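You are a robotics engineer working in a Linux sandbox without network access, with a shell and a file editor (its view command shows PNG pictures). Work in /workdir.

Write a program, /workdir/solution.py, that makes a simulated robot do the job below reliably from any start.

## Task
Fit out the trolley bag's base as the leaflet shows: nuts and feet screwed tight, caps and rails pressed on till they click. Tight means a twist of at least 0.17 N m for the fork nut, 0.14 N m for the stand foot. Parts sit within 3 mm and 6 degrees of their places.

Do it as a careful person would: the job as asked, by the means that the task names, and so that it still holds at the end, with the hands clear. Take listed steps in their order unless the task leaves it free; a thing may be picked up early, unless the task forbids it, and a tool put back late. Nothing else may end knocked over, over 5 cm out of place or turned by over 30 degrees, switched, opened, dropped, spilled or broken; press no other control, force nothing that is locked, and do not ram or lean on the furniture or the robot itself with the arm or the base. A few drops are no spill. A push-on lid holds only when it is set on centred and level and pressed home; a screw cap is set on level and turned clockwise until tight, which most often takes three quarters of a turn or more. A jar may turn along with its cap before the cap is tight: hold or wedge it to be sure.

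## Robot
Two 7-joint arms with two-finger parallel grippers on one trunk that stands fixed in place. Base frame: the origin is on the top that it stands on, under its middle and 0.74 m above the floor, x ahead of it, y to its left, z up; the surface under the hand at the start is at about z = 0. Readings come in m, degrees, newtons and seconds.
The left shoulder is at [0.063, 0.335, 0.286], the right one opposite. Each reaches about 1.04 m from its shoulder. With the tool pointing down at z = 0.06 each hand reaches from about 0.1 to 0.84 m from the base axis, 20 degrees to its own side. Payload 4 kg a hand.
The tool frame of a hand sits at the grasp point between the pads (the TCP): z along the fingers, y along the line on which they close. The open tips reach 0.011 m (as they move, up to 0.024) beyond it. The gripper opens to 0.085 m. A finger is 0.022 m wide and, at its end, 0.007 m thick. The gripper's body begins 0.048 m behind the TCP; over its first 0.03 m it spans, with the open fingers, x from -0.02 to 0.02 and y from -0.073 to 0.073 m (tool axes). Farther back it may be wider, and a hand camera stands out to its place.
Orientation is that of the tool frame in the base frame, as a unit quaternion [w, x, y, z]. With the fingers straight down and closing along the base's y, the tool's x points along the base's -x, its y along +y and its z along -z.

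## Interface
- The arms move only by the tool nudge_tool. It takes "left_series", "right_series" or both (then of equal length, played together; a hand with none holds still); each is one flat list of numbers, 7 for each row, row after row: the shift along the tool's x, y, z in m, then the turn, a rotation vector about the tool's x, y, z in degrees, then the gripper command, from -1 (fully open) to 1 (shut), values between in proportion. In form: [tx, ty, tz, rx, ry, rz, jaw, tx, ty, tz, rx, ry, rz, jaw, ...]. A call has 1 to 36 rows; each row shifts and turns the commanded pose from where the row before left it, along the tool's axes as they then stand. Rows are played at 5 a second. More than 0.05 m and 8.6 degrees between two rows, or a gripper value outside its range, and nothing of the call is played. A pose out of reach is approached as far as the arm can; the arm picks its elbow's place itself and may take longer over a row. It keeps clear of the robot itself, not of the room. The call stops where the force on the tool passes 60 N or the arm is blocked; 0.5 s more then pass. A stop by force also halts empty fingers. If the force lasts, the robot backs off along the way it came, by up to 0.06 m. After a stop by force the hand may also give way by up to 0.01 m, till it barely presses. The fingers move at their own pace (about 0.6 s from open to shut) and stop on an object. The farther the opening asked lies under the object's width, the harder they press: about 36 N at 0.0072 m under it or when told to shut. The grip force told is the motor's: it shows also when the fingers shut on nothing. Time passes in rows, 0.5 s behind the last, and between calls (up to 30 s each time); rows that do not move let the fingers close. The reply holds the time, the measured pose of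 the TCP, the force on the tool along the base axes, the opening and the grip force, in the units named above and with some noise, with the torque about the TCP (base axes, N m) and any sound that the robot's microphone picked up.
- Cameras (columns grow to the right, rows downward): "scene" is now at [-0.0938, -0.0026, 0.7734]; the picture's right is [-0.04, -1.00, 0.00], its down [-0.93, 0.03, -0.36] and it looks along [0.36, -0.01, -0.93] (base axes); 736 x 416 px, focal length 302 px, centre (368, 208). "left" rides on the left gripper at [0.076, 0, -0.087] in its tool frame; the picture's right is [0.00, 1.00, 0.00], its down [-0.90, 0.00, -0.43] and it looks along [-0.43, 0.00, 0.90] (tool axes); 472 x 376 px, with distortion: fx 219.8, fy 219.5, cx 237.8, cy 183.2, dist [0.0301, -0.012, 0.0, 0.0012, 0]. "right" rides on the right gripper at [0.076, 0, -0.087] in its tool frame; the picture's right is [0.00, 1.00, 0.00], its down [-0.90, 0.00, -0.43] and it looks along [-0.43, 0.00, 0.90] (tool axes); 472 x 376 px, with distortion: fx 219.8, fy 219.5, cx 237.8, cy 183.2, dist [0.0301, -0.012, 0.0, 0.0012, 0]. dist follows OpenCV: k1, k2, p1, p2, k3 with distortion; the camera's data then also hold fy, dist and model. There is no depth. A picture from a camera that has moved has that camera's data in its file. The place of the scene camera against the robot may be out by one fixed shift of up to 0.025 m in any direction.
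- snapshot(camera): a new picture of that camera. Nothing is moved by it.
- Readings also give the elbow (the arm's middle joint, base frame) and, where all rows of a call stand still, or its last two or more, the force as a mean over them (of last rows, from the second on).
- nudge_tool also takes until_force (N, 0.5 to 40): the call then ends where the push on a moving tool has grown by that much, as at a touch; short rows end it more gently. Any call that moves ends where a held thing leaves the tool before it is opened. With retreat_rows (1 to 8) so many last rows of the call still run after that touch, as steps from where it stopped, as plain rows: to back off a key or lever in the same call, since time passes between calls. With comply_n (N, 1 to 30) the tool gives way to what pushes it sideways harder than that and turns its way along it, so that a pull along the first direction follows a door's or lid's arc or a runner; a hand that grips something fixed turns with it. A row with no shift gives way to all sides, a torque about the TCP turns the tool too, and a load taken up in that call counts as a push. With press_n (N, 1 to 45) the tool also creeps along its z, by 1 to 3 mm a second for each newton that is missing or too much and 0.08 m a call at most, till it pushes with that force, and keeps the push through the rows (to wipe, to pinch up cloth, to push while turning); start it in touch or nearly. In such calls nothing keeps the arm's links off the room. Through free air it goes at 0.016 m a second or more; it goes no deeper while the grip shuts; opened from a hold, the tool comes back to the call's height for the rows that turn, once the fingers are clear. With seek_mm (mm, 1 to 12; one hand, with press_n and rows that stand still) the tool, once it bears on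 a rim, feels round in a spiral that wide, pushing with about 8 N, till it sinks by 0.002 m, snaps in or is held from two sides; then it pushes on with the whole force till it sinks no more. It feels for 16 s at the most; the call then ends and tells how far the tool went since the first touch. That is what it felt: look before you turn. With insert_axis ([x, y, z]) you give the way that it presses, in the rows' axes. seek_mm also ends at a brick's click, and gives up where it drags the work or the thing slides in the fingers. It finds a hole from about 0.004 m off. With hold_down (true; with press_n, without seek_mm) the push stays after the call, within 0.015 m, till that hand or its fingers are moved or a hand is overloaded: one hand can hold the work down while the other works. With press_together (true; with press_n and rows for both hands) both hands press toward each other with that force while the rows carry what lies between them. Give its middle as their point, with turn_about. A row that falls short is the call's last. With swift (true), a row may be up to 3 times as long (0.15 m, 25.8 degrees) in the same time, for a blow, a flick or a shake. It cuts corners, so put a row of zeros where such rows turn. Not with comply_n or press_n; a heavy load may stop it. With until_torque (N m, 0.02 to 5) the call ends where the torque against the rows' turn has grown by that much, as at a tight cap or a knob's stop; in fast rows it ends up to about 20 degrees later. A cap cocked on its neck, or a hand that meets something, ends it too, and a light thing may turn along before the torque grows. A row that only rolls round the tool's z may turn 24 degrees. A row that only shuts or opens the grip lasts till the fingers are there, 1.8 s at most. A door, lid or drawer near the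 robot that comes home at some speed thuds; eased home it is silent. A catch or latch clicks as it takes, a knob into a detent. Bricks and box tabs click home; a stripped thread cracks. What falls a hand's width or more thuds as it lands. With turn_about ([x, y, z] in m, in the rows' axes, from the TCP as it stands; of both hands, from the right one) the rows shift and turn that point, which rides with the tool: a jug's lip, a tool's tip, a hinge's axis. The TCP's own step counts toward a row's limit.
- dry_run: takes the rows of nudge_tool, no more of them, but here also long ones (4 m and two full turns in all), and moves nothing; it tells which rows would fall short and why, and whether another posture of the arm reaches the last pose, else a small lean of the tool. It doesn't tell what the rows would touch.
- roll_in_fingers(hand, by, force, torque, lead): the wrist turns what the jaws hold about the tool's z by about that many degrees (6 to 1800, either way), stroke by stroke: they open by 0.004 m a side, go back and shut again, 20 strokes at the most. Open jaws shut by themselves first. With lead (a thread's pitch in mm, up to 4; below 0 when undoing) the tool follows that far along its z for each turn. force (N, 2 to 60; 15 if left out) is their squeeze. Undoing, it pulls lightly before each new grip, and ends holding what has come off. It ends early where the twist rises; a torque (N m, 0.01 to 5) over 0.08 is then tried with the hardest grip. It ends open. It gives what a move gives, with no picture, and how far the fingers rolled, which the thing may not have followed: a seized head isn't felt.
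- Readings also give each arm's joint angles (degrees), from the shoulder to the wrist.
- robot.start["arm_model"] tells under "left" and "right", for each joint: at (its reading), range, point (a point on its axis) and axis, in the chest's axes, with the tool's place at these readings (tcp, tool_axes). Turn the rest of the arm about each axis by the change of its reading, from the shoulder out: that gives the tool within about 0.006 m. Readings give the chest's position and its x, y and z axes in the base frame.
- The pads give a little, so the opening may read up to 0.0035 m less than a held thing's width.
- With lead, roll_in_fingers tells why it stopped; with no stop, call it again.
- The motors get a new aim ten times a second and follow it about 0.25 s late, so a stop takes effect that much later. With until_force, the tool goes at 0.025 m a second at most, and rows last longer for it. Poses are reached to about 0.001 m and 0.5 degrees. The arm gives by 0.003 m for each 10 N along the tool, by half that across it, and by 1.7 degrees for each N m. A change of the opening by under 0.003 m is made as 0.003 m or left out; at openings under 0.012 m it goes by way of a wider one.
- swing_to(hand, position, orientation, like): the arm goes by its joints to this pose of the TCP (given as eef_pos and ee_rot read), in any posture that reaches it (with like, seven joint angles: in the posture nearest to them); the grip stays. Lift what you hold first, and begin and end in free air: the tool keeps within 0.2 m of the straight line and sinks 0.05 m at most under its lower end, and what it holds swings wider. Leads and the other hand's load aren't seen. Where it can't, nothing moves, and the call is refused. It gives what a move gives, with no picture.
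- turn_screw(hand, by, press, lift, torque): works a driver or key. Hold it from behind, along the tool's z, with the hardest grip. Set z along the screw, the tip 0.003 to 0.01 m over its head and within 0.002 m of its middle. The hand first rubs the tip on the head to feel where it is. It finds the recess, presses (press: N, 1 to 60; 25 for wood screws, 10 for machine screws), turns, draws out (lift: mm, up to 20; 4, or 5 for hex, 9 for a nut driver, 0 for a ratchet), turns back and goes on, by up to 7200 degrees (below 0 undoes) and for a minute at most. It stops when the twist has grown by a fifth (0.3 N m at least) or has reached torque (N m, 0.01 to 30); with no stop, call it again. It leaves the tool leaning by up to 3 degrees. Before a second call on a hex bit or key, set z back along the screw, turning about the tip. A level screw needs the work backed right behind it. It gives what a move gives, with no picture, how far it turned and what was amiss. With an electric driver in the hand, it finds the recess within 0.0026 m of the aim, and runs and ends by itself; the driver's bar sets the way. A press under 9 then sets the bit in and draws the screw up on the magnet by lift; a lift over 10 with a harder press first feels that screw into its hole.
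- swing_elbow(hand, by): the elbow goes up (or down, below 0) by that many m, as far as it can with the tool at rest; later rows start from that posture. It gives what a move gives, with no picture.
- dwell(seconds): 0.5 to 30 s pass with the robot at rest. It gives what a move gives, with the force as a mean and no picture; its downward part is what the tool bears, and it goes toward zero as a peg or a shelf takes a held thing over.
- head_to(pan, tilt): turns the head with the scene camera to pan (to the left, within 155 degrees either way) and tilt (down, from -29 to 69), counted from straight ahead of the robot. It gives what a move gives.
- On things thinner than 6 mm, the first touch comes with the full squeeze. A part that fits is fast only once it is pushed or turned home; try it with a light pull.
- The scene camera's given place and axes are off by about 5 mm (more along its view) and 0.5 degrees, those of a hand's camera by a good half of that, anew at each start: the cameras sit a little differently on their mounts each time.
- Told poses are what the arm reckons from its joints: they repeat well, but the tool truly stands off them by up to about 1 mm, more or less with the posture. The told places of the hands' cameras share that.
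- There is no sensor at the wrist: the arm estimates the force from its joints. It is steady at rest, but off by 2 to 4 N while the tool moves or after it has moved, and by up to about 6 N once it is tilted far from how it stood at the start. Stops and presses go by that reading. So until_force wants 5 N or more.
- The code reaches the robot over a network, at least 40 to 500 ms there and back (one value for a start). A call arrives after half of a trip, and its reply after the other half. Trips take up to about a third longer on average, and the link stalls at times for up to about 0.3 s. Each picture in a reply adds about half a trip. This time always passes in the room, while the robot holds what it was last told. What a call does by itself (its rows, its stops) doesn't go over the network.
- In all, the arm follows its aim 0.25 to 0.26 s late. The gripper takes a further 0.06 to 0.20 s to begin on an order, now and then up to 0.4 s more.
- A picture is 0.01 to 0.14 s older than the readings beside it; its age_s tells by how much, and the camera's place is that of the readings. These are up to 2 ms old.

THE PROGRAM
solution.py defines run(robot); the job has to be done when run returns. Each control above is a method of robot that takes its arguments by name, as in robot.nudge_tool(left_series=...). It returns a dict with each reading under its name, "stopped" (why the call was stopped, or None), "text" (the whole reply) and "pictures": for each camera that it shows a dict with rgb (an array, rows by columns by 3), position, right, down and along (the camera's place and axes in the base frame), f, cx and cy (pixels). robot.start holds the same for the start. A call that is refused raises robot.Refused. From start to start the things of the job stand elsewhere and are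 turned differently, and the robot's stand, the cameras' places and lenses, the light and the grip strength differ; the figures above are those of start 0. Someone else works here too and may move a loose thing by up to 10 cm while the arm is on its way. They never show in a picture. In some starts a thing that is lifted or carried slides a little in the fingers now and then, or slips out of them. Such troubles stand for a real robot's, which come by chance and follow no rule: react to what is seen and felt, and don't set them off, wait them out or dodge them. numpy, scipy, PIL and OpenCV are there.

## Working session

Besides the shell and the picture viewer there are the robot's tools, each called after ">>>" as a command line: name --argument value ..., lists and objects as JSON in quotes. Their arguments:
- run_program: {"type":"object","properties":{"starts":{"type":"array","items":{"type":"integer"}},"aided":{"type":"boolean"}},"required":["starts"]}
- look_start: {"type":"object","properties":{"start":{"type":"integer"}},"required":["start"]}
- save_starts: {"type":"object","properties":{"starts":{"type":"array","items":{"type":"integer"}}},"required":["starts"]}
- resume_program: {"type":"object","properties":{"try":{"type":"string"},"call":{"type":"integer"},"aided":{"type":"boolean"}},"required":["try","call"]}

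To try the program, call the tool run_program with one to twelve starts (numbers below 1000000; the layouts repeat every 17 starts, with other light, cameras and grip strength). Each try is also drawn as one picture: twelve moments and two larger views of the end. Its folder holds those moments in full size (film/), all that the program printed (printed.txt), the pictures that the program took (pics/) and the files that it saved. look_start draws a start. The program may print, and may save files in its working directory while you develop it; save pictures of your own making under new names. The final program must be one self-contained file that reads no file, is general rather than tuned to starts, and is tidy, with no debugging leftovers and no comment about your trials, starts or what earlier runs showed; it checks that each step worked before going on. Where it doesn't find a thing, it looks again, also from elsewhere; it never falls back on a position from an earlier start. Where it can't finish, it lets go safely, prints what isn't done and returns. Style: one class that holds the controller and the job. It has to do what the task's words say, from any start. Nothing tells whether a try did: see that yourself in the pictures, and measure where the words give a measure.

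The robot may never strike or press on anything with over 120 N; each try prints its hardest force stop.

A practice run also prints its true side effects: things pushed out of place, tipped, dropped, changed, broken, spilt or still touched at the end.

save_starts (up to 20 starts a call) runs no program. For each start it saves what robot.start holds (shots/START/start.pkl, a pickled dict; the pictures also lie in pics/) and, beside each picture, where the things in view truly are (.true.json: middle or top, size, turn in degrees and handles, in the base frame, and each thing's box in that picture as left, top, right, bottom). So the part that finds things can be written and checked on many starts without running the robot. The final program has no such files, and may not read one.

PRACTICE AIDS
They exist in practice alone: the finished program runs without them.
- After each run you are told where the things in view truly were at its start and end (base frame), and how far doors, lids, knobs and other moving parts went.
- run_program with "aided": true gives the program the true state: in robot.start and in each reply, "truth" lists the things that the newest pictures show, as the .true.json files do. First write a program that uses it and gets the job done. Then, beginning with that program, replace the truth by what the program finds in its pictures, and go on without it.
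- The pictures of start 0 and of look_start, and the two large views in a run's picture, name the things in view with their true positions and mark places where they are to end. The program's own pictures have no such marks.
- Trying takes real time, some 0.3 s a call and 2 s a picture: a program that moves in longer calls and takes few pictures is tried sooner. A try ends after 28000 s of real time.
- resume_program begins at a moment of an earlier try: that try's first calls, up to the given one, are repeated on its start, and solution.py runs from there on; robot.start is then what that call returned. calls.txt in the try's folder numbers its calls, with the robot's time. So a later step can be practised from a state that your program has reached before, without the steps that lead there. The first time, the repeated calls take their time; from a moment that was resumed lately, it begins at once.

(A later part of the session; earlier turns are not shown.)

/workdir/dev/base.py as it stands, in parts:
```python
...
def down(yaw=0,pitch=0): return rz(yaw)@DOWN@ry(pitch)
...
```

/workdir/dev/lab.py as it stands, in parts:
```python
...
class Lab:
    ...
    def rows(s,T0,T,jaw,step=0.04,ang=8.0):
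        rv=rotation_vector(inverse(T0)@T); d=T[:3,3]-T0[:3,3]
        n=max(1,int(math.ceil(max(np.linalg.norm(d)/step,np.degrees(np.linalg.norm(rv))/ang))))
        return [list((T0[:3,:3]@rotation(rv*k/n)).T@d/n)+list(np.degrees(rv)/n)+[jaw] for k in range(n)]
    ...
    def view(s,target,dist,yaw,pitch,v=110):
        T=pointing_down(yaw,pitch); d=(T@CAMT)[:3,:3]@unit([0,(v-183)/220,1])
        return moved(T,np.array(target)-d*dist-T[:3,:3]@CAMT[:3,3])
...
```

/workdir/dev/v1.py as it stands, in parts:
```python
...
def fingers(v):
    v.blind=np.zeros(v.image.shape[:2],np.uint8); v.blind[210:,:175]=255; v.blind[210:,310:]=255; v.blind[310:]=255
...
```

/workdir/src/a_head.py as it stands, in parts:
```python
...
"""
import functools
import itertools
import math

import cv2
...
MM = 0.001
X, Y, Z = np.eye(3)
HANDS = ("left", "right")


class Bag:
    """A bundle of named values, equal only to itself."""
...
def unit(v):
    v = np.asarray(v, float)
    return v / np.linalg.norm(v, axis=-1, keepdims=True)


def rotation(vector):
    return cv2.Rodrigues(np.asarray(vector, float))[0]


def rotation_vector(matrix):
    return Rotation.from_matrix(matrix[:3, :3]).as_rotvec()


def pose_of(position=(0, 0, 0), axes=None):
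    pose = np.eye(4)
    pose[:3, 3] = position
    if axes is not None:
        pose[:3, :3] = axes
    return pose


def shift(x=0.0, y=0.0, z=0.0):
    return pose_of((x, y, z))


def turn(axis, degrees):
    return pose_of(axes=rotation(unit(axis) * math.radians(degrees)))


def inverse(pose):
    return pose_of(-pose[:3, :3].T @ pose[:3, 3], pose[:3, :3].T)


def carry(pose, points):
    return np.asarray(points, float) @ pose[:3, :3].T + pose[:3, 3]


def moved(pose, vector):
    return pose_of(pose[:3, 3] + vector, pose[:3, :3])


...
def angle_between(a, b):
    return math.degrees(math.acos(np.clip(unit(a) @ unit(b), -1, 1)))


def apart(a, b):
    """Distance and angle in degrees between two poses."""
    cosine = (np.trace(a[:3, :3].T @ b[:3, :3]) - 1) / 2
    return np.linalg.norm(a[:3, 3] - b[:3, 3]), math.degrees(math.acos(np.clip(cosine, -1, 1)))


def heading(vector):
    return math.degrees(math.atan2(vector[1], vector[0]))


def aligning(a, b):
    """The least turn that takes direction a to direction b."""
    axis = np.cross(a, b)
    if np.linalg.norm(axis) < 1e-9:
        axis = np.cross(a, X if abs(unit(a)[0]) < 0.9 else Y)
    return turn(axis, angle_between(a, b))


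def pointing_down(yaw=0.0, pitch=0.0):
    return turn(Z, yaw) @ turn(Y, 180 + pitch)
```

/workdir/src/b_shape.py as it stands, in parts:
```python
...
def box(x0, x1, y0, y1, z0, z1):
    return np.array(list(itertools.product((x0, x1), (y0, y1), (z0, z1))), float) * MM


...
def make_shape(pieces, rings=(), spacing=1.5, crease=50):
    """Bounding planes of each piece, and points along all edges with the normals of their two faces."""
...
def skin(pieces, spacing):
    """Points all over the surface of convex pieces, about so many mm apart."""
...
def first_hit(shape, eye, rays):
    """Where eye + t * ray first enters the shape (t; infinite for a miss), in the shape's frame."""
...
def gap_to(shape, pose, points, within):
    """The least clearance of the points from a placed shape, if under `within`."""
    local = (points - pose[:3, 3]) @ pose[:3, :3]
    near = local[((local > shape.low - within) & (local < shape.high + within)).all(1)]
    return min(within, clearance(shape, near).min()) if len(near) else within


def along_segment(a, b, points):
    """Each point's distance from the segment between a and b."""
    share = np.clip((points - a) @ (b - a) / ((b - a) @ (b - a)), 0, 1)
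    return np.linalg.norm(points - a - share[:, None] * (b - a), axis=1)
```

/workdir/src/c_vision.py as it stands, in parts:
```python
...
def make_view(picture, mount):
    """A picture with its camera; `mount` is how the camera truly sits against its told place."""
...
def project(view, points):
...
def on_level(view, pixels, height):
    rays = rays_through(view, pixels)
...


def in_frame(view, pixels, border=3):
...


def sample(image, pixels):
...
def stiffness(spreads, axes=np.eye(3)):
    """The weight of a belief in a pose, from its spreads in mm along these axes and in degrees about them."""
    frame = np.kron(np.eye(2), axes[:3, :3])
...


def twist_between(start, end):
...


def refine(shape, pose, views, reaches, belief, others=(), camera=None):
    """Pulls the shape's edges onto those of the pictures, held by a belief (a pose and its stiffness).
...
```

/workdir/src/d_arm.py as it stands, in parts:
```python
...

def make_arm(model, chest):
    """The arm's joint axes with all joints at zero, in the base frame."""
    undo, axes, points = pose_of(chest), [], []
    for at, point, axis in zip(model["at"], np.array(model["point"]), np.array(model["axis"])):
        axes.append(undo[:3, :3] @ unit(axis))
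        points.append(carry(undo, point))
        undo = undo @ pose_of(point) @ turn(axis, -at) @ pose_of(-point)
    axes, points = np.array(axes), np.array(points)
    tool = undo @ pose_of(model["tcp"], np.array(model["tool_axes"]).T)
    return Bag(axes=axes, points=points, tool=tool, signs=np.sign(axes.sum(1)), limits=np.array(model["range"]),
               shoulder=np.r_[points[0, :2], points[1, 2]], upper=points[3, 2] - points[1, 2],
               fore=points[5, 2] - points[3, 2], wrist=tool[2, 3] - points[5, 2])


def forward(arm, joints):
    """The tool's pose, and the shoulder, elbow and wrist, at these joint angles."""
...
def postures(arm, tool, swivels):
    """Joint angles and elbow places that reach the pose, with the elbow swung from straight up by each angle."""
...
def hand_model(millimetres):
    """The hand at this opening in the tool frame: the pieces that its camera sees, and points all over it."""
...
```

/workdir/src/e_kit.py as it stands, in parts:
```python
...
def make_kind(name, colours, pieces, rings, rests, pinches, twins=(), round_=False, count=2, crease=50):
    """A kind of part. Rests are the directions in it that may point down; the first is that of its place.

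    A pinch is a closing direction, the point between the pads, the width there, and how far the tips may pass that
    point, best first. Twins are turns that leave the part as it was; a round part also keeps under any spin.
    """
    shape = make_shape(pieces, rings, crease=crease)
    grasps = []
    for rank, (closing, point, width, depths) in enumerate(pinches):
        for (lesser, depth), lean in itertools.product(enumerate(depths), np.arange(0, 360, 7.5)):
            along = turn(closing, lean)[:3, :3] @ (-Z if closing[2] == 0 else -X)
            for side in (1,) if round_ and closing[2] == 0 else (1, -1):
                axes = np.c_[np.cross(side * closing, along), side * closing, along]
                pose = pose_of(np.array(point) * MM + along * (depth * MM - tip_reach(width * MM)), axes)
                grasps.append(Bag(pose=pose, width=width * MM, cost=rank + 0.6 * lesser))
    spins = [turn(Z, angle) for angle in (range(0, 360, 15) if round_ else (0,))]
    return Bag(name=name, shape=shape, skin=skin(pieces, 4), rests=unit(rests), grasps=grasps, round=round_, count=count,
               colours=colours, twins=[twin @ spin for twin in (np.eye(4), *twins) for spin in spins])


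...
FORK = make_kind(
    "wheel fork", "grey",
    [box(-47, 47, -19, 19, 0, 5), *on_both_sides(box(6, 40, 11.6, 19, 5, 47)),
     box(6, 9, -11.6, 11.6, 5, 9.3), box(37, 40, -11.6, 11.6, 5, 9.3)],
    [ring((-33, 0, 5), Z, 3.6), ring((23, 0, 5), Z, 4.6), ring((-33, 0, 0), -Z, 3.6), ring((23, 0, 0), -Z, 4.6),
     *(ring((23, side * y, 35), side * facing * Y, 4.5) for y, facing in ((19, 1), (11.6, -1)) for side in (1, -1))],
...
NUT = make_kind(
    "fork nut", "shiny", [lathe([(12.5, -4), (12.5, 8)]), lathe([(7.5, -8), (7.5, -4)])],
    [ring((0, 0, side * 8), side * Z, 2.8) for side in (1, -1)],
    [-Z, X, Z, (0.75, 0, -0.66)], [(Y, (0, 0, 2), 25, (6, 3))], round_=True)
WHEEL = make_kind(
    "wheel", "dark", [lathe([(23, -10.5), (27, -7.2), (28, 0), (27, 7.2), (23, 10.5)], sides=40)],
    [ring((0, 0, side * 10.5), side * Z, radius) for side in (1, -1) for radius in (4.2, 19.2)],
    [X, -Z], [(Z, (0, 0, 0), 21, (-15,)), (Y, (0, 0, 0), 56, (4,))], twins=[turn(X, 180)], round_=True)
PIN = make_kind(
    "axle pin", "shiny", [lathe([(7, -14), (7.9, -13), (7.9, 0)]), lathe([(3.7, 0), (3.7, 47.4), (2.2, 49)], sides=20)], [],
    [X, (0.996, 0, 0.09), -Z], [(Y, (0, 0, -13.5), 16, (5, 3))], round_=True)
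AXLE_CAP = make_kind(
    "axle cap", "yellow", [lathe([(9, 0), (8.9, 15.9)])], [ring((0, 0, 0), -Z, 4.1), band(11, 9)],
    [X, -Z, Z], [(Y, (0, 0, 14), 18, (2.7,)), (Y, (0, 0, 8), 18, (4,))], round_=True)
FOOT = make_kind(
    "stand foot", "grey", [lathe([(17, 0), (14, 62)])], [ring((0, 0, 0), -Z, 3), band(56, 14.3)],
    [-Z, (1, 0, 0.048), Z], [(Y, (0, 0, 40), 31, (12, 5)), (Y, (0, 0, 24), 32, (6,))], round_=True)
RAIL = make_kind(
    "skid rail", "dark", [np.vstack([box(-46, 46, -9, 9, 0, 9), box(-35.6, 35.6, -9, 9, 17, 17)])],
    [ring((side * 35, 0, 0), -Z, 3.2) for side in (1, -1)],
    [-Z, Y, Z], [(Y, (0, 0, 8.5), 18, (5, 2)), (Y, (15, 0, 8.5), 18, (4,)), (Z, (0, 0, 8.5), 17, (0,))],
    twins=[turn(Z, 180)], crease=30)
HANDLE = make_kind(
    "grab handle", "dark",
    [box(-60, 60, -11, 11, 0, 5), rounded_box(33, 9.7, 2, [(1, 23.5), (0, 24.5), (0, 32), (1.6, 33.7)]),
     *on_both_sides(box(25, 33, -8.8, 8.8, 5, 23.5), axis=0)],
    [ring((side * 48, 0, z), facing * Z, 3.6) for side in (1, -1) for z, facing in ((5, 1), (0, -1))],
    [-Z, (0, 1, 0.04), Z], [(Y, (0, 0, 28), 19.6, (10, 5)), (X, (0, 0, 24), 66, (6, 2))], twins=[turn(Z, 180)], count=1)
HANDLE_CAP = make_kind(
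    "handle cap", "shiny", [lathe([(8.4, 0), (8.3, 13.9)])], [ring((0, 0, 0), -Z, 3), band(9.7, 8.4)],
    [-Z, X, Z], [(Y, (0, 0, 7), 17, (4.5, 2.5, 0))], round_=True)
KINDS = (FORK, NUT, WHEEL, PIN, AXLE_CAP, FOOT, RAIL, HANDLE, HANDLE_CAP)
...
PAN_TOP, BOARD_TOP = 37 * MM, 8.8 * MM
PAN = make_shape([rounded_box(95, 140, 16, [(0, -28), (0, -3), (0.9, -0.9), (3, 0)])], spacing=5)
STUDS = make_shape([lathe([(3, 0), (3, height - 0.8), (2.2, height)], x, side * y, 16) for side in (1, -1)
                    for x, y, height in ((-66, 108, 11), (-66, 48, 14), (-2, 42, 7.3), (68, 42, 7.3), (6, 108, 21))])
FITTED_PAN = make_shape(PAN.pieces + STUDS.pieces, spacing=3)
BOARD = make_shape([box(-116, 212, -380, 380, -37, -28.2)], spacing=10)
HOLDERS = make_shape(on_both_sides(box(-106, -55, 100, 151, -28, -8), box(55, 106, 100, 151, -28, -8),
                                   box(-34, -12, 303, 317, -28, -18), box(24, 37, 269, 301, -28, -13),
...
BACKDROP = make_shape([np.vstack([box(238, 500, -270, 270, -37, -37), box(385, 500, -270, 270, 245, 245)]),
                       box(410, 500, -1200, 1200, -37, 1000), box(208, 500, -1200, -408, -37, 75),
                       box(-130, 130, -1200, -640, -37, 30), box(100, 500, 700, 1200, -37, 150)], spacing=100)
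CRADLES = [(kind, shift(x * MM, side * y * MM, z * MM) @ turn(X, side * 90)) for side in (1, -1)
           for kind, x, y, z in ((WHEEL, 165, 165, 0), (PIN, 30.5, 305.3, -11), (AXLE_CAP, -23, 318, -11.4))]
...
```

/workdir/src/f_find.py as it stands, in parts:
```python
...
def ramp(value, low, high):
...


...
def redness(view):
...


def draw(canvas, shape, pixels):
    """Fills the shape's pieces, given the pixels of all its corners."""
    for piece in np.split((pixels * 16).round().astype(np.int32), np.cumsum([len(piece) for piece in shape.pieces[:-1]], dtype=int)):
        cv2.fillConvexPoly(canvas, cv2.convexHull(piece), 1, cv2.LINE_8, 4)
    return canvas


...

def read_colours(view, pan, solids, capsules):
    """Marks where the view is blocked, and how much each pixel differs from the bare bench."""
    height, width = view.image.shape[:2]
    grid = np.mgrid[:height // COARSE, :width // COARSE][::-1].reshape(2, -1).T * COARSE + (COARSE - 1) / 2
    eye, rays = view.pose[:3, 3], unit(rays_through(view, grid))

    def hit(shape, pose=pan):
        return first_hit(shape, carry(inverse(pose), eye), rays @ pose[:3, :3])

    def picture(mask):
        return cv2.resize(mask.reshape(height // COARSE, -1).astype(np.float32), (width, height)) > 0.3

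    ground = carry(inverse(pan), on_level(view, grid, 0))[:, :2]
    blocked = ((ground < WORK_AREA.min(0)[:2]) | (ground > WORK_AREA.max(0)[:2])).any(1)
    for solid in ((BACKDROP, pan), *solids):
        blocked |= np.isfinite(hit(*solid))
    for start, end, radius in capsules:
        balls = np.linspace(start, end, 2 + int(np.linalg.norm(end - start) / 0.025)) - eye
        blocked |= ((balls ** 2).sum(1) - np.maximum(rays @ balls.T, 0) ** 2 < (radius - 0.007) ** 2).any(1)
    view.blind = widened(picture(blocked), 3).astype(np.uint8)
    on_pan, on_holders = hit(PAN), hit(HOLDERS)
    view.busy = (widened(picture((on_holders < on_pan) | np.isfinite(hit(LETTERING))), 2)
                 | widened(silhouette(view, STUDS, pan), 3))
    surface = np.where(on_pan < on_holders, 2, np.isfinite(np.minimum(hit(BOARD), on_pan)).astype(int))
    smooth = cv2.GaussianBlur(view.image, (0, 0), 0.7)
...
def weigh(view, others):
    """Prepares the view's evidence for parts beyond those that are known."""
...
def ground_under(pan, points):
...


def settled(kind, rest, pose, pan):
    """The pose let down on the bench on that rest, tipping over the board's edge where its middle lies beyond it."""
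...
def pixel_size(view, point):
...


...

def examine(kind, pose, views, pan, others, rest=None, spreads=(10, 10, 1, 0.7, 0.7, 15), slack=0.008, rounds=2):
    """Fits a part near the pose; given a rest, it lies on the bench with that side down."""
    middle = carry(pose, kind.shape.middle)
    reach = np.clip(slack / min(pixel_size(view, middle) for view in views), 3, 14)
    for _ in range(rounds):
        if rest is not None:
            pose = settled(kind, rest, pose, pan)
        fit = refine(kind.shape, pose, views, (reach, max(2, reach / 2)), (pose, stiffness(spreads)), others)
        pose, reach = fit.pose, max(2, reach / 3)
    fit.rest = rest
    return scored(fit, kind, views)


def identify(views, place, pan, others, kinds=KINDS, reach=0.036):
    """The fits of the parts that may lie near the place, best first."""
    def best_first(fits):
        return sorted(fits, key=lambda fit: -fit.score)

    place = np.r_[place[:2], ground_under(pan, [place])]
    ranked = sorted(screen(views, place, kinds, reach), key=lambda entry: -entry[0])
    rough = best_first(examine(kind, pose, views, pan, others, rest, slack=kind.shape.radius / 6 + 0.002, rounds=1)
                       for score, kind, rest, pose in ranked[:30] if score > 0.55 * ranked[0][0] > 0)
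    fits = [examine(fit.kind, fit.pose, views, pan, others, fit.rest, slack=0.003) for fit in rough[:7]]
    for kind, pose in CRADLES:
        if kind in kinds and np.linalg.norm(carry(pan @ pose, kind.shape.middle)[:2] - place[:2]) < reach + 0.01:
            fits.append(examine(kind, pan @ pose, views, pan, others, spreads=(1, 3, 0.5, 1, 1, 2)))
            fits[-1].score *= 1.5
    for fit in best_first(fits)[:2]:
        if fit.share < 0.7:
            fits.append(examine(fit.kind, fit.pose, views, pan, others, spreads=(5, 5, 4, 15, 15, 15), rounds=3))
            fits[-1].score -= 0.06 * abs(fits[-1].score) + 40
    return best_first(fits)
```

```bash
cd /workdir && df -h /workdir | tail -1 && du -sh runs && ls runs/014_start2/pics | head -5 && ls runs/014_start2/pics | wc -l && python3 - <<'EOF'
import re
p='src/e_kit.py'; s=open(p).read()
s=s.replace('''        for (lesser, depth), lean in itertools.product(enumerate(depths), np.arange(0, 360, 7.5)):
            along = turn(closing, lean)[:3, :3] @ (-Z if closing[2] == 0 else -X)
            for side in (1,) if round_ and closing[2] == 0 else (1, -1):
''','''        leans = [0] if round_ and closing[2] else np.arange(0, 360, 7.5)
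        for (lesser, depth), lean in itertools.product(enumerate(depths), leans):
            along = turn(closing, lean)[:3, :3] @ (-X if closing[2] else -Z)
            for side in (1,) if round_ else (1, -1):
''')
s=s.replace("twins=[twin @ spin for twin in (np.eye(4), *twins) for spin in spins])","twins=np.array([twin @ spin for twin in (np.eye(4), *twins) for spin in spins]))")
s=s.replace("[(Y, (0, 0, 2), 25, (6, 3))]","[(Y, (0, 0, 2), 25, (6, 3, 0))]")
s=s.replace("[(Y, (0, 0, 7), 17, (4.5, 2.5, 0))]","[(Y, (0, 0, 7), 17, (4.5, 2.5)), (Y, (0, 0, 9), 17, (1.5, 0))]")
s=s.replace("(Z, (0, 0, 8.5), 17, (0,))","(Z, (0, 0, 8.5), 17, (-3,))")
s=s.replace("(Y, (0, 0, 8), 18, (4,))]","(Y, (0, 0, 8), 18, (4, 0))]")
s=s.replace('''HOLDERS = make''','''TABLE = make_shape([box(-900, 900, -1500, 1500, -300, -37)], spacing=1000)
HOLDERS = make''')
s+='''SPARE_PLACES = np.array([(33, 0, 0), (-20, 0, 0), (62, 0, 0), (150, 0, 0), *(
    (x, side * y, 0) for side in (1, -1) for x, y in ((185, 70), (-85, 215), (20, 215), (130, 250), (130, 350)))]) * MM


def make_slots():
    """The places of the parts in the leaflet's order.

    Each has the way in, how far out along it the part is still free, and how near it must come to have caught on.
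    """
    slots = []
    for kind, (x, y, z), free, caught, host in (
            (FORK, (39, 108, 0), 24, 2.8, None), (NUT, (6, 108, 13), 19, 11, FORK), (WHEEL, (62, 108, 35), 43, 4, FORK),
            (PIN, (62, 127, 35), 53, 2.5, WHEEL), (AXLE_CAP, (62, 88.5, 35), 15, 4, PIN), (FOOT, (-66, 108, 0), 14, 7.5, None),
            (RAIL, (33, 42, 0), 10, 5.5, None), (HANDLE, (-66, 0, 0), 17, 3, None), (HANDLE_CAP, (-66, 48, 5), 12, 11, HANDLE)):
        for side in (1, -1)[:kind.count]:
            spin = turn(X, side * 90) if kind in (WHEEL, PIN, AXLE_CAP) else turn(Z, 90 * (kind is HANDLE))
            hosts = [slot for slot in slots if slot.kind is host and (slot.side == side or host.count == 1)]
            slots.append(Bag(kind=kind, side=side, pose=shift(x * MM, side * y * MM, z * MM) @ spin, free=free * MM,
                             way={PIN: -side * Y, AXLE_CAP: side * Y}.get(kind, -Z), caught=caught * MM,
                             hosts=hosts + (hosts[0].hosts if hosts else []), filled=False, done=False, tries=0))
    return slots


'''
open(p,'w').write(s)

p='src/f_find.py'; s=open(p).read()
s=s.replace("def read_colours(view, pan, solids, capsules):","def read_colours(view, pan):")
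s=s.replace("for solid in ((BACKDROP, pan), *solids):","for solid in ((BACKDROP, pan), *view.hands):")
s=s.replace("for start, end, radius in capsules:","for start, end, radius in view.links:")
s=s.replace('''    for fit in best_first(fits)[:2]:
        if fit.share < 0.7:
            fits.append(examine(fit.kind, fit.pose, views, pan, others, spreads=(5, 5, 4, 15, 15, 15), rounds=3))
            fits[-1].score -= 0.06 * abs(fits[-1].score) + 40
    return best_first(fits)
''','''    for fit in best_first(fits)[:2]:
        if fit.share < 0.65:
            fits.append(examine(fit.kind, fit.pose, views, pan, others, spreads=(5, 5, 4, 15, 15, 15), rounds=3))
            fits[-1].score -= 0.1 * abs(fits[-1].score) + 80
    return fits


def visible(view, points, others):
    """Which of the points the view shows."""
    pixels = project(view, points)
    seen = in_frame(view, pixels) & (sample(view.blind, pixels) == 0)
    for shape, pose in others:
        eye = carry(inverse(pose), view.pose[:3, 3])
        seen &= first_hit(shape, eye, carry(inverse(pose), points) - eye) > 0.995
    return seen


def blobs(view, pan):
    """The places where the view shows matter that no known part explains, the largest first."""
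    mask = cv2.morphologyEx((view.matter * view.trust > 0.5).astype(np.uint8), cv2.MORPH_OPEN, np.ones((3, 3), np.uint8))
    depth = cv2.distanceTransform(mask, cv2.DIST_L2, 3)
    count, labels, stats, _ = cv2.connectedComponentsWithStats(mask)
    found = []
    for label in np.flatnonzero(stats[1:count, cv2.CC_STAT_AREA] >= 12) + 1:
        pixels = np.argwhere(labels == label)[:, ::-1]
        depths = depth[labels == label]
        core = pixels[depths.argmax()]
        level = ground_under(pan, on_level(view, core, PAN_TOP + 0.008))[0]
        if level < PAN_TOP:
            level = min(BOARD_TOP, ground_under(pan, on_level(view, core, BOARD_TOP + 0.01))[0])
        points = on_level(view, pixels, level + 0.012)
        size = pixel_size(view, points[depths.argmax()])
        near = points[np.linalg.norm(points - points[depths.argmax()], axis=1) < 0.045]
        if depths.max() * size > 3 * MM and len(near) * size ** 2 > 90 * MM ** 2:
            found.append((len(near) * size ** 2, near.mean(0)))
    return [place for _, place in sorted(found, key=lambda entry: -entry[0])]


def righting_angle(kind, rest, towards):
    """How far the part may be tipped off this rest, towards a direction in it, and still surely fall back."""
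    downs = np.array([turn(np.cross(rest, towards), angle)[:3, :3] @ rest for angle in range(6, 70, 2)])
    heights = ((kind.skin - kind.skin.mean(0)) @ downs.T).max(0)
    return 2 * np.argmax(np.diff(heights, append=0) < 0)


''')
s=s.replace('"""The fits of the parts that may lie near the place, best first."""','"""The fits of the parts that may lie near the place."""')
open(p,'w').write(s)
EOF
cat > src/g_job.py <<'EOF'
# ---------------------------------------------------------------- the controller and the job

OPEN = 0.085
TRAVEL_HEIGHT = 0.125
APPROACH = 0.055
MAX_LEAN = 58
TOUCH = 6
TIGHT = {NUT: 0.25, FOOT: 0.2}
CAMERA = pose_of((0.0763, 0, -0.0866), np.array([[0, 1, 0], [-0.9028, 0, -0.4301], [-0.4301, 0, 0.9028]]).T)
MAST = [(np.array(a), np.array(b), radius) for a, b, radius in (
    ((0, 0, 0), (0, 0, 0.05), 0.055), ((0.045, 0, 0.125), (-0.08, 0, 0.1), 0.047), ((0, 0, 0.13), (-0.17, 0, 0.7), 0.04))]
CELLS = np.mgrid[-0.33:0.24:0.02, -0.61:0.62:0.02, 0:1].T[0]


class Stuck(Exception):
    """A step that didn't work."""


class Fitter:
    def __init__(self, robot):
        self.robot = robot
        self.state = dict(robot.start)
        self.arms = {hand: make_arm(robot.start["arm_model"][hand], robot.start["chest position"]) for hand in HANDS}
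        self.jaws = dict.fromkeys(HANDS, OPEN)
        self.parked = set()
        self.resting = {hand: self.links(hand, self.ranked_postures(hand, self.park_pose(hand))[0][1]) for hand in HANDS}
        self.mounts = {camera: np.eye(4) for camera in (*HANDS, "scene")}
        self.offsets = {hand: (self.tool(hand) @ CAMERA)[:3, 3] - robot.start["pictures"][hand]["position"] for hand in HANDS}
        self.pan = None
        self.slots = make_slots()
        self.parts = []
        self.unseen = np.ones(CELLS.shape[:2])
        self.held = None

    # ------------------------------------------------------------ talking to the robot

    def call(self, control, **arguments):
        try:
            reply = getattr(self.robot, control)(**arguments)
        except self.robot.Refused as refusal:
            raise Stuck(str(refusal)) from None
        self.state.update(reply)
        if self.held and self.width(self.held.hand) < self.held.width - 0.008:
            self.lose()
        return reply

    def lose(self):
        held, self.held = self.held, None
        self.suspect(self.tool(held.hand)[:3, 3])
        raise Stuck(f"the {held.kind.name} slipped out of the fingers")

    def tool(self, hand):
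        return pose_of(self.state[hand + "_eef_pos"], Rotation.from_quat(np.roll(self.state[hand + "_ee_rot"], -1)).as_matrix())

    def joints(self, hand):
        return np.array(self.state[hand + "_joint angles"])

    def width(self, hand):
        return self.state[hand + "_gripper_width"]

    def play(self, hand, rows, **options):
        """Plays rows of a shift, a turn and an opening."""
        self.parked.discard(hand)
        for first in range(0, len(rows), 36):
            batch = np.array(rows[first:first + 36], float)
            self.jaws[hand] = batch[-1, 6]
            batch[:, 6] = np.clip(1 - 2 * batch[:, 6] / OPEN, -1, 1)
            reply = self.call("nudge_tool", **{hand + "_series": batch.ravel().tolist()}, **options)
            if reply["stopped"]:
                break
        return reply

    def slide(self, hand, goal, step=0.025, opening=None, **options):
        """Moves in a straight line; returns why it stopped short, if it did."""
        change = inverse(self.tool(hand)) @ goal
        spin = rotation_vector(change)
        count = max(1, math.ceil(max(np.linalg.norm(change[:3, 3]) / step, np.degrees(np.linalg.norm(spin)) / 8)))
        opening = self.jaws[hand] if opening is None else opening
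        return self.play(hand, [[*rotation(-spin * k / count) @ change[:3, 3] / count, *np.degrees(spin) / count, opening]
                                for k in range(count)], **options)["stopped"]

    def feel(self, hand, goal, step=0.005):
        """Moves in a straight line till something is touched; returns how far short of the goal it ends."""
        way = unit(goal[:3, 3] - self.tool(hand)[:3, 3])
        self.slide(hand, goal, step, until_force=TOUCH)
        return (goal[:3, 3] - self.tool(hand)[:3, 3]) @ way

    def settle(self, hand, goal):
        for _ in range(2):
            distance, angle = apart(self.tool(hand), goal)
            if distance > 0.35 * MM or angle > 0.3:
                self.slide(hand, goal, 0.01)

    def grip(self, hand, opening):
        return self.play(hand, [[0] * 6 + [opening]])

    # ------------------------------------------------------------ what is in the way

    def things(self, but=None):
        """The shapes and poses of the loose and the mounted parts."""
        return ([(part.kind.shape, part.pose) for part in self.parts if part is not but]
                + [(slot.kind.shape, self.pan @ slot.pose) for slot in self.slots if slot.filled and slot is not but])

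    def obstacles(self, but=None):
        bench = () if self.pan is None else (TABLE, PAN, STUDS, BOARD, HOLDERS)
        return [(shape, self.pan) for shape in bench] + self.things(but)

    def links(self, hand, joints):
        """The arm as capsules from its foot to its finger tips."""
        tool, (shoulder, elbow, wrist) = forward(self.arms[hand], joints)
        return [(shoulder * (1, 1, 0), shoulder, 0.055), (shoulder, elbow, 0.055), (elbow, wrist, 0.05),
                (wrist, carry(tool, -0.15 * Z), 0.045), (carry(tool, (0.015, 0, -0.13)), carry(tool, -0.04 * Z), 0.085)]

    def has_room(self, points, obstacles, gap):
        """Whether the points keep that far from all the obstacles."""
        points = points[points[:, 2] < TRAVEL_HEIGHT + gap]
        if not len(points):
            return True
        low, high = points.min(0), points.max(0)
        for shape, pose in obstacles:
            middle = carry(pose, shape.middle)
            if np.linalg.norm(middle - middle.clip(low, high)) < shape.radius + gap and gap_to(shape, pose, points, gap) < gap:
                return False
        return True

    def hand_has_room(self, tool, opening, obstacles, gap, back=0.0):
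        """Whether the hand keeps that gap at the pose, and on its way there from farther back."""
        model, way = hand_model(round(opening / MM)), np.arange(0, back + MM, APPROACH / 3)[:, None, None] * Z
        return all(self.has_room(carry(tool, (points - way).reshape(-1, 3)), obstacles, gap + spare)
                   for points, spare in ((model.fingers, 0), (model.body, 0.003)))

    def arm_is_clear(self, hand, joints, other_links, body):
        """Whether the arm and these points of its hand keep off the robot itself and the furniture."""
        def near_furniture(points, gap):
            return self.pan is not None and gap_to(BACKDROP, self.pan, points, gap) < gap

        own = self.links(hand, joints)
        if near_furniture(body, 0.015) or any(along_segment(a, b, body).min() < radius + 0.006
                                              for a, b, radius in MAST + other_links + own[:2]):
            return False
        for index, (start, end, thickness) in enumerate(own[1:4]):
            spine = np.linspace(start, end, 8)
            if spine[:, 2].min() < thickness + (0.06 if index == 2 else TRAVEL_HEIGHT) or near_furniture(spine, 0.07):
                return False
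            others = MAST + other_links + own[:1] * (index == 2)
            if any(along_segment(a, b, spine).min() < radius + thickness + 0.01 for a, b, radius in others):
                return False
        return True

    def ranked_postures(self, hand, tool, start=None):
        """(cost, joints) of the postures that reach the pose, easiest first; the way from `start` counts too."""
        arm, swivels = self.arms[hand], np.arange(-60.0, 61, 15)
        joints = postures(arm, tool, swivels)[0]
        spare = np.minimum(joints - arm.limits[:, 0], arm.limits[:, 1] - joints)
        cost = (np.resize(np.abs(swivels), len(joints)) / 15 + np.abs(joints[:, [2, 4]]).sum(1) / 60
                + (np.maximum(0, (20, 20, 20, 8, 20, 15, 20) - spare) / 4).sum(1))
        if start is not None:
            cost += np.abs(joints - start).max(1, initial=0) / 40
        return [(cost[k], joints[k]) for k in np.argsort(cost) if spare[k].min() > 1.5]

    def posture(self, hand, tool, opening, start=None, within=360):
        """The easiest posture for the pose that keeps clear, as (cost, joints), or None."""
        body = carry(tool, hand_model(round(opening / MM)).body)
        for cost, joints in self.ranked_postures(hand, tool, start)[:3]:
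            if ((start is None or np.abs(joints - start).max() < within)
                    and self.arm_is_clear(hand, joints, self.resting[other_hand(hand)], body)):
                return cost, joints
        return None

    def outline(self, hand):
        """Points on the hand and what it holds, in the tool frame."""
        model = hand_model(round(self.width(hand) / MM))
        load = [carry(self.held.in_hand, self.held.kind.skin)] if self.held and self.held.hand == hand else []
        return np.vstack([model.body, model.fingers[::4], *load])

    # ------------------------------------------------------------ getting about

    def raised(self, hand, tool, height=TRAVEL_HEIGHT):
        return moved(tool, Z * max(0, height - carry(tool, self.outline(hand))[:, 2].min()))

    def swing_is_clear(self, hand, end):
        start, points, other = self.joints(hand), self.outline(hand), other_hand(hand)
        other_links, obstacles = self.links(other, self.joints(other)), self.obstacles()
        for joints in np.linspace(start, end, 2 + int(np.abs(end - start).max() / 5))[1:]:
            cloud = carry(forward(self.arms[hand], joints)[0], points)
            if (cloud[:, 2].min() < 0.09 or not self.has_room(cloud, obstacles, 0.015)
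                    or not self.arm_is_clear(hand, joints, other_links, cloud)):
                return False
        return True

    def swing(self, hand, goal, like=None):
        """Swings to the pose if the way is clear, into a posture like the given one."""
        for _, joints in self.ranked_postures(hand, goal, self.joints(hand) if like is None else like)[:5]:
            if (like is None or np.abs(joints - like).max() < 100) and self.swing_is_clear(hand, joints):
                self.parked.discard(hand)
                held = self.held
                try:
                    self.call("swing_to", hand=hand, position=goal[:3, 3].tolist(), like=joints.tolist(),
                              orientation=np.roll(Rotation.from_matrix(goal[:3, :3]).as_quat(), 1).tolist())
                except Stuck:
                    if held is not self.held:
                        raise
                    continue
                return apart(self.tool(hand), goal)[0] < 0.01
        return False

    def lift(self, hand, height=TRAVEL_HEIGHT):
        lifted = self.raised(hand, self.tool(hand), height)
        if apart(lifted, self.tool(hand))[0] > 0.004 and self.ranked_postures(hand, lifted):
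            self.slide(hand, lifted)

    def travel(self, hand, goal, like=None, make_way=True):
        """Lifts the hand clear, takes it over and lets it down to the pose."""
        if make_way:
            self.park(other_hand(hand))
        for height in TRAVEL_HEIGHT + np.array([0, 0.05, 0.12]):
            self.lift(hand, height)
            if self.swing(hand, self.raised(hand, goal, height), like):
                break
        else:
            stops = [shift(x, SIDES[hand] * y, 0.32) @ pointing_down(yaw)
                     for x, y in ((0.42, 0.3), (0.35, 0.05)) for yaw in (180, 90, -90)]
            if not any(self.swing(hand, stop) and self.swing(hand, self.raised(hand, goal), like) for stop in stops):
                raise Stuck(f"the {hand} hand finds no clear way")
        if apart(self.tool(hand), goal)[0] > 0.004:
            self.slide(hand, goal)

    def park_pose(self, hand):
        return shift(0.27, SIDES[hand] * 0.58, 0.33) @ pointing_down(SIDES[hand] * -60)

    def park(self, hand):
        if hand not in self.parked:
            self.travel(hand, self.park_pose(hand), make_way=False)
            self.parked.add(hand)

EOF
python3 - <<'EOF'
p='/workdir/src/a_head.py'; s=open(p).read()
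s=s.replace('''HANDS = ("left", "right")
''','''HANDS = ("left", "right")
SIDES = {"left": 1, "right": -1}
''')
s=s.replace('''def pointing_down(yaw=0.0, pitch=0.0):
    return turn(Z, yaw) @ turn(Y, 180 + pitch)
''','''def pointing_down(yaw=0.0, pitch=0.0):
    return turn(Z, yaw) @ turn(Y, 180 + pitch)


def lean_of(tools):
    """The angle in degrees between the fingers and straight down."""
    return np.degrees(np.arccos(np.clip(-tools[..., 2, 2], -1, 1)))
''')
open(p,'w').write(s)
p='/workdir/src/d_arm.py'; s=open(p).read()
s=s.replace('''def make_arm(''','''def other_hand(hand):
    return HANDS[hand == "left"]


def make_arm(''')
open(p,'w').write(s)
EOF
```

```text
/dev/vda        252G  2.0G   80G   3% /
581M	runs
000_left.json
000_left.png
000_right.json
000_right.png
000_scene.json
84
```

```bash
cd /workdir && python3 - <<'EOF'
p='src/f_find.py'; s=open(p).read()
s=s.replace('''def draw(canvas''','''def spot_pan(view):
    """The pose of the red patch that has the pan's size, or None."""
    _, labels, stats, _ = cv2.connectedComponentsWithStats(redness(view).astype(np.uint8))
    for label in np.flatnonzero(stats[1:, cv2.CC_STAT_AREA] > 1000) + 1:
        points = on_level(view, np.argwhere(labels == label)[:, ::-1], PAN_TOP)[:, :2]
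        centre, sides, angle = cv2.minAreaRect(points.astype(np.float32))
        if np.abs(np.sort(sides) - (PAN.high - PAN.low)[:2]).sum() < 0.05:
            return shift(*centre, PAN_TOP) @ turn(Z, (angle + 90 * (sides[0] > sides[1]) + 90) % 180 - 90)
    return None


def levelled(pan):
    return shift(*pan[:2, 3], PAN_TOP) @ turn(Z, heading(pan[:3, 0]))


def draw(canvas''')
s=s.replace('''def examine(''','''def plausible(fit):
    return fit.cover > 0.25 * fit.area and fit.share > 0.3 and fit.score > 20


def examine(''')
open(p,'w').write(s)
p='src/e_kit.py'; s=open(p).read()
s=s.replace("filled=False, done=False, tries=0))","filled=False, done=False, tries=0, misses=0))")
s=s.replace('''    return slots

''','''    return slots


@functools.lru_cache(4)
def assembly(slots, pan=True):
    """The parts in these slots as one shape, with or without the pan."""
    return make_shape(FITTED_PAN.pieces * pan + [carry(slot.pose, piece) for slot in slots for piece in slot.kind.shape.pieces],
                      spacing=3 if pan else 1.5)

''')
open(p,'w').write(s)
p='src/g_job.py'; s=open(p).read()
s=s.replace('''        self.state.update(reply)
''','''        self.state.update(reply)
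        self.clicks += bool(re.search(r"heard:.*(snap|click)", reply["text"]))
''')
s=s.replace('''        self.held = None

''','''        self.held = None
        self.clicks = 0

''',1)
s=s.replace('''CELLS = np''','''RETRIES = np.array([(0, 0), (0, 0), (1.5, 0), (-1.5, 0), (0, 1.5), (0, -1.5), (3, 0), (-3, 0)]) * MM
CELLS = np''')
open(p,'w').write(s)
p='src/a_head.py'; s=open(p).read()
s=s.replace("import functools\nimport itertools\nimport math\n","import contextlib\nimport functools\nimport itertools\nimport math\nimport re\n")
open(p,'w').write(s)
EOF
cat > src/h_see.py <<'EOF'
    # ------------------------------------------------------------ taking pictures

    def shoot(self, camera):
        picture = self.call("snapshot", camera=camera)["pictures"][camera]
        view = make_view({**picture, "position": picture["position"] + self.offsets.get(camera, 0 * Z)}, self.mounts[camera])
        view.tool = self.tool(camera) if camera in HANDS else None
        view.hands = [(hand_model(round(self.width(hand) / MM)).shape, self.tool(hand)) for hand in HANDS]
        if self.held:
            view.hands.append((self.held.kind.shape, self.tool(self.held.hand) @ self.held.in_hand))
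        view.links = MAST + [link for hand in HANDS for link in self.links(hand, self.joints(hand))[:5 - (hand == camera)]]
        return view

    def look(self, camera):
        view = self.shoot(camera)
        read_colours(view, self.pan)
        return view

    def in_sight(self, hand, joints, target):
        """Whether the robot itself leaves the hand's camera a free line to the target."""
        line = np.linspace((forward(self.arms[hand], joints)[0] @ CAMERA)[:3, 3], target, 20)
        return all(along_segment(a, b, line).min() > radius - 0.005
                   for a, b, radius in MAST + self.resting[other_hand(hand)] + self.links(hand, joints)[:3])

    def look_at(self, hands, target, distance, options):
        """Looks at the target from the easiest of the options, (cost, yaw, pitch); returns the view, or None."""
        best, sight_line = None, CAMERA[:3, :3] @ unit((0, -0.33, 1))
        for (cost, yaw, pitch), hand in itertools.product(sorted(options), hands):
            cost += 3 * (other_hand(hand) not in self.parked)
            tool = pose_of(target) @ pointing_down(yaw, pitch) @ pose_of(-distance * sight_line - CAMERA[:3, 3])
            if (best and cost > best[0]) or not self.hand_has_room(tool, OPEN, self.obstacles(), 0.03):
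                continue
            reach = self.posture(hand, tool, OPEN, self.joints(hand))
            if (reach and (not best or cost + reach[0] < best[0]) and self.in_sight(hand, reach[1], target)
                    and self.posture(hand, self.raised(hand, tool), OPEN, reach[1], 60)):
                best = cost + reach[0], hand, tool, reach[1]
        if not best:
            return None
        _, hand, tool, joints = best
        if self.jaws[hand] < OPEN:
            self.lift(hand)
            self.grip(hand, OPEN)
        try:
            self.travel(hand, tool, joints)
        except Stuck:
            return None
        return self.look(hand)

    def overlook(self, hand, pose, like):
        """Looks at where the hand is to go, from higher up and from the side."""
        vantages = [self.raised(hand, pose @ shift(y=sideways)) for sideways in (0.05, -0.05)]
        vantages.sort(key=lambda vantage: apart(vantage, self.tool(hand))[0])
        free = [vantage for vantage in vantages if self.posture(hand, vantage, OPEN, like, 70)]
        self.travel(hand, free[0] if free else self.raised(hand, pose), like)
        return self.look(hand)

    def descend(self, hand, pose):
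        above = self.raised(hand, pose)
        if apart(above, pose)[0] > 0.02:
            self.slide(hand, above)
        self.slide(hand, pose, 0.018)

    # ------------------------------------------------------------ finding the pan

    def find_pan(self):
        """Finds the pan roughly with the scene camera, turning the head if need be."""
        pan, tilt = self.state["head pan, tilt"]
        for turned in (0, 20, -20):
            if turned:
                self.call("head_to", pan=pan + turned, tilt=tilt)
            pose = spot_pan(self.shoot("scene"))
            if pose is not None:
                self.pan = pose
                return
        raise Stuck("the pan is not in sight")

    def calibrate(self, hand):
        """Finds the pan and how the hand's camera sits, from views all round; returns the pan's pose and the views."""
        side, facing = SIDES[hand], heading(self.pan[:3, 3] - self.arms[hand].shoulder)
        close = [self.look_at([hand], self.pan[:3, 3], 0.24, [
            (abs(more) / 15 + abs(steeper) / 10, facing + side * yaw + more, pitch + steeper)
            for more in range(-45, 46, 15) for steeper in (0, -10, 10)]) for yaw, pitch in ((-60, 0), (-150, 15), (-240, -10))]
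        wide = [self.look_at([hand], carry(self.pan, (x, side * y, -0.027)), 0.33, [
            (abs(pitch - 10) / 15, yaw, pitch) for yaw in range(0, 360, 30) for pitch in (-20, -5, 10, 25)])
            for x, y in ((0.1, 0.32), (-0.15, 0.2))]
        close, views = [view for view in close if view], [view for view in close + wide if view]
        if len(close) < 2:
            raise Stuck(f"the {hand} hand gets no view of the pan")
        belief, camera = (self.pan, stiffness((30, 30, 0.2, 0.05, 0.05, 5))), stiffness((2.5, 2.5, 5, 0.3, 0.3, 0.3))
        for view in views:
            view.matter = redness(view)
        fit = refine(PAN, self.pan, close, (30, 20, 12, 6), belief, camera=camera)
        for view in views:
            view.pose = view.told @ fit.mount
        fit = refine(PAN, fit.pose, views, (8, 4, 3, 2), belief, camera=camera)
        for view in views:
            view.matter = 1 - view.matter
        fit = refine(FITTED_PAN, fit.pose, views, (3, 2, 2), belief, camera=camera)
        if fit.share < 0.4:
            raise Stuck(f"the {hand} hand's camera doesn't make out the pan")
        self.mounts[hand] = fit.mount
        return fit.pose, views

    def survey(self):
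        """Finds the pan and the parts that lie in plain view."""
        for hand in HANDS:
            self.park(hand)
        self.find_pan()
        scene, pans, views = self.look("scene"), [], []
        for hand in HANDS:
            pan, seen = self.calibrate(hand)
            self.pan, pans, views = levelled(pan), pans + [pan], views + seen
        self.pan = levelled(np.mean(pans, axis=0))
        fixed, camera = (self.pan, stiffness([0.01] * 6)), stiffness((15, 15, 15, 0.5, 0.5, 0.5))
        scene.matter = redness(scene)
        refine(PAN, self.pan, [scene], (16, 8, 4, 2), fixed, camera=camera)
        scene.matter = None
        self.mounts["scene"] = refine(make_shape(PAN.pieces + BOARD.pieces, spacing=5), self.pan, [scene], (4, 2, 2), fixed,
                                      camera=camera).mount
        for view in (*views, scene):
            read_colours(view, self.pan)
        self.study([*views, scene])

    def sight_pan(self, slot, views):
        """The pan's pose as these views of a slot show it."""
        near = tuple(other for other in self.slots
                     if other.done and other is not slot and apart(other.pose, slot.pose)[0] < 0.1)
        others = [(part.kind.shape, part.pose) for part in self.parts] + [
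            (other.kind.shape, self.pan @ other.pose) for other in self.slots if other.filled and other not in near]
        fit = refine(assembly(near), self.pan, views, (10, 5, 3, 2), (self.pan, stiffness((3, 3, 1, 0.2, 0.2, 1))), others)
        if fit.share < 0.35:
            self.find_pan()
            raise Stuck("the pan isn't where it was")
        self.pan = levelled(fit.pose)
        if slot.kind in (WHEEL, PIN, AXLE_CAP):
            belief = fit.pose, stiffness((0.5, 0.5, 0.3, 0.05, 0.05, 0.2))
            fit = refine(assembly(tuple(slot.hosts), False), fit.pose, views, (3, 2), belief, others)
        return fit.pose

    def standoff(self, slot, pan, views):
        """How far the views show the slot's part to stand out of its seat; None if it isn't there."""
        seat, way = pan @ slot.pose, pan[:3, :3] @ slot.way
        others = [(other.kind.shape, pan @ other.pose) for other in self.slots if other.filled and other is not slot]
        hold = stiffness((*(0.6 + 3 * np.abs(slot.way)), 1, 1, 1), pan)
        fits = [refine(slot.kind.shape, start, views, (4, 2, 2), (start, hold), others)
                for start in (moved(seat, -way * out) for out in (0, 0.004, 0.008, 0.012))]
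        best = max(fits, key=lambda fit: fit.agreed - 0.3 * fit.length)
        return (seat[:3, 3] - best.pose[:3, 3]) @ way if best.share > 0.3 else None

    def sight_held(self, views):
        """Finds anew how the part lies between the fingers."""
        held = self.held
        riding = [Bag(**{**vars(view), "pose": inverse(view.tool) @ view.pose, "blind": None}) for view in views[-1:]]
        fingers = [(hand_model(round(self.width(held.hand) / MM)).shape, np.eye(4))]
        fit = refine(held.kind.shape, held.in_hand, riding, (4, 2, 2), (held.in_hand, stiffness((1, 0.5, 0.5, 0.3, 1, 0.5))), fingers)
        self.log("held", fit.share, fit.length, twist_between(held.in_hand, fit.pose))  #D
        return fit.pose

    # ------------------------------------------------------------ finding the parts

    def lacking(self, kind):
        return (kind.count - sum(part.kind is kind for part in self.parts)
                - sum(slot.kind is kind and slot.filled for slot in self.slots))

    def showing(self, views, points, but=None):
        """The finest views that show most of the points, weighed for what lies there, and what may hide it."""
        middle, things = points.mean(0), self.things(but)
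        others = [(PAN, self.pan)] + [(shape, pose) for shape, pose in things
                                      if np.linalg.norm(carry(pose, shape.middle) - middle) < 0.15]
        views = sorted((view for view in views if visible(view, points, others).mean() > 0.55),
                       key=lambda view: pixel_size(view, middle))[:3]
        views = [view for view in views if pixel_size(view, middle) < 2.2 * pixel_size(views[0], middle)]
        for view in views:
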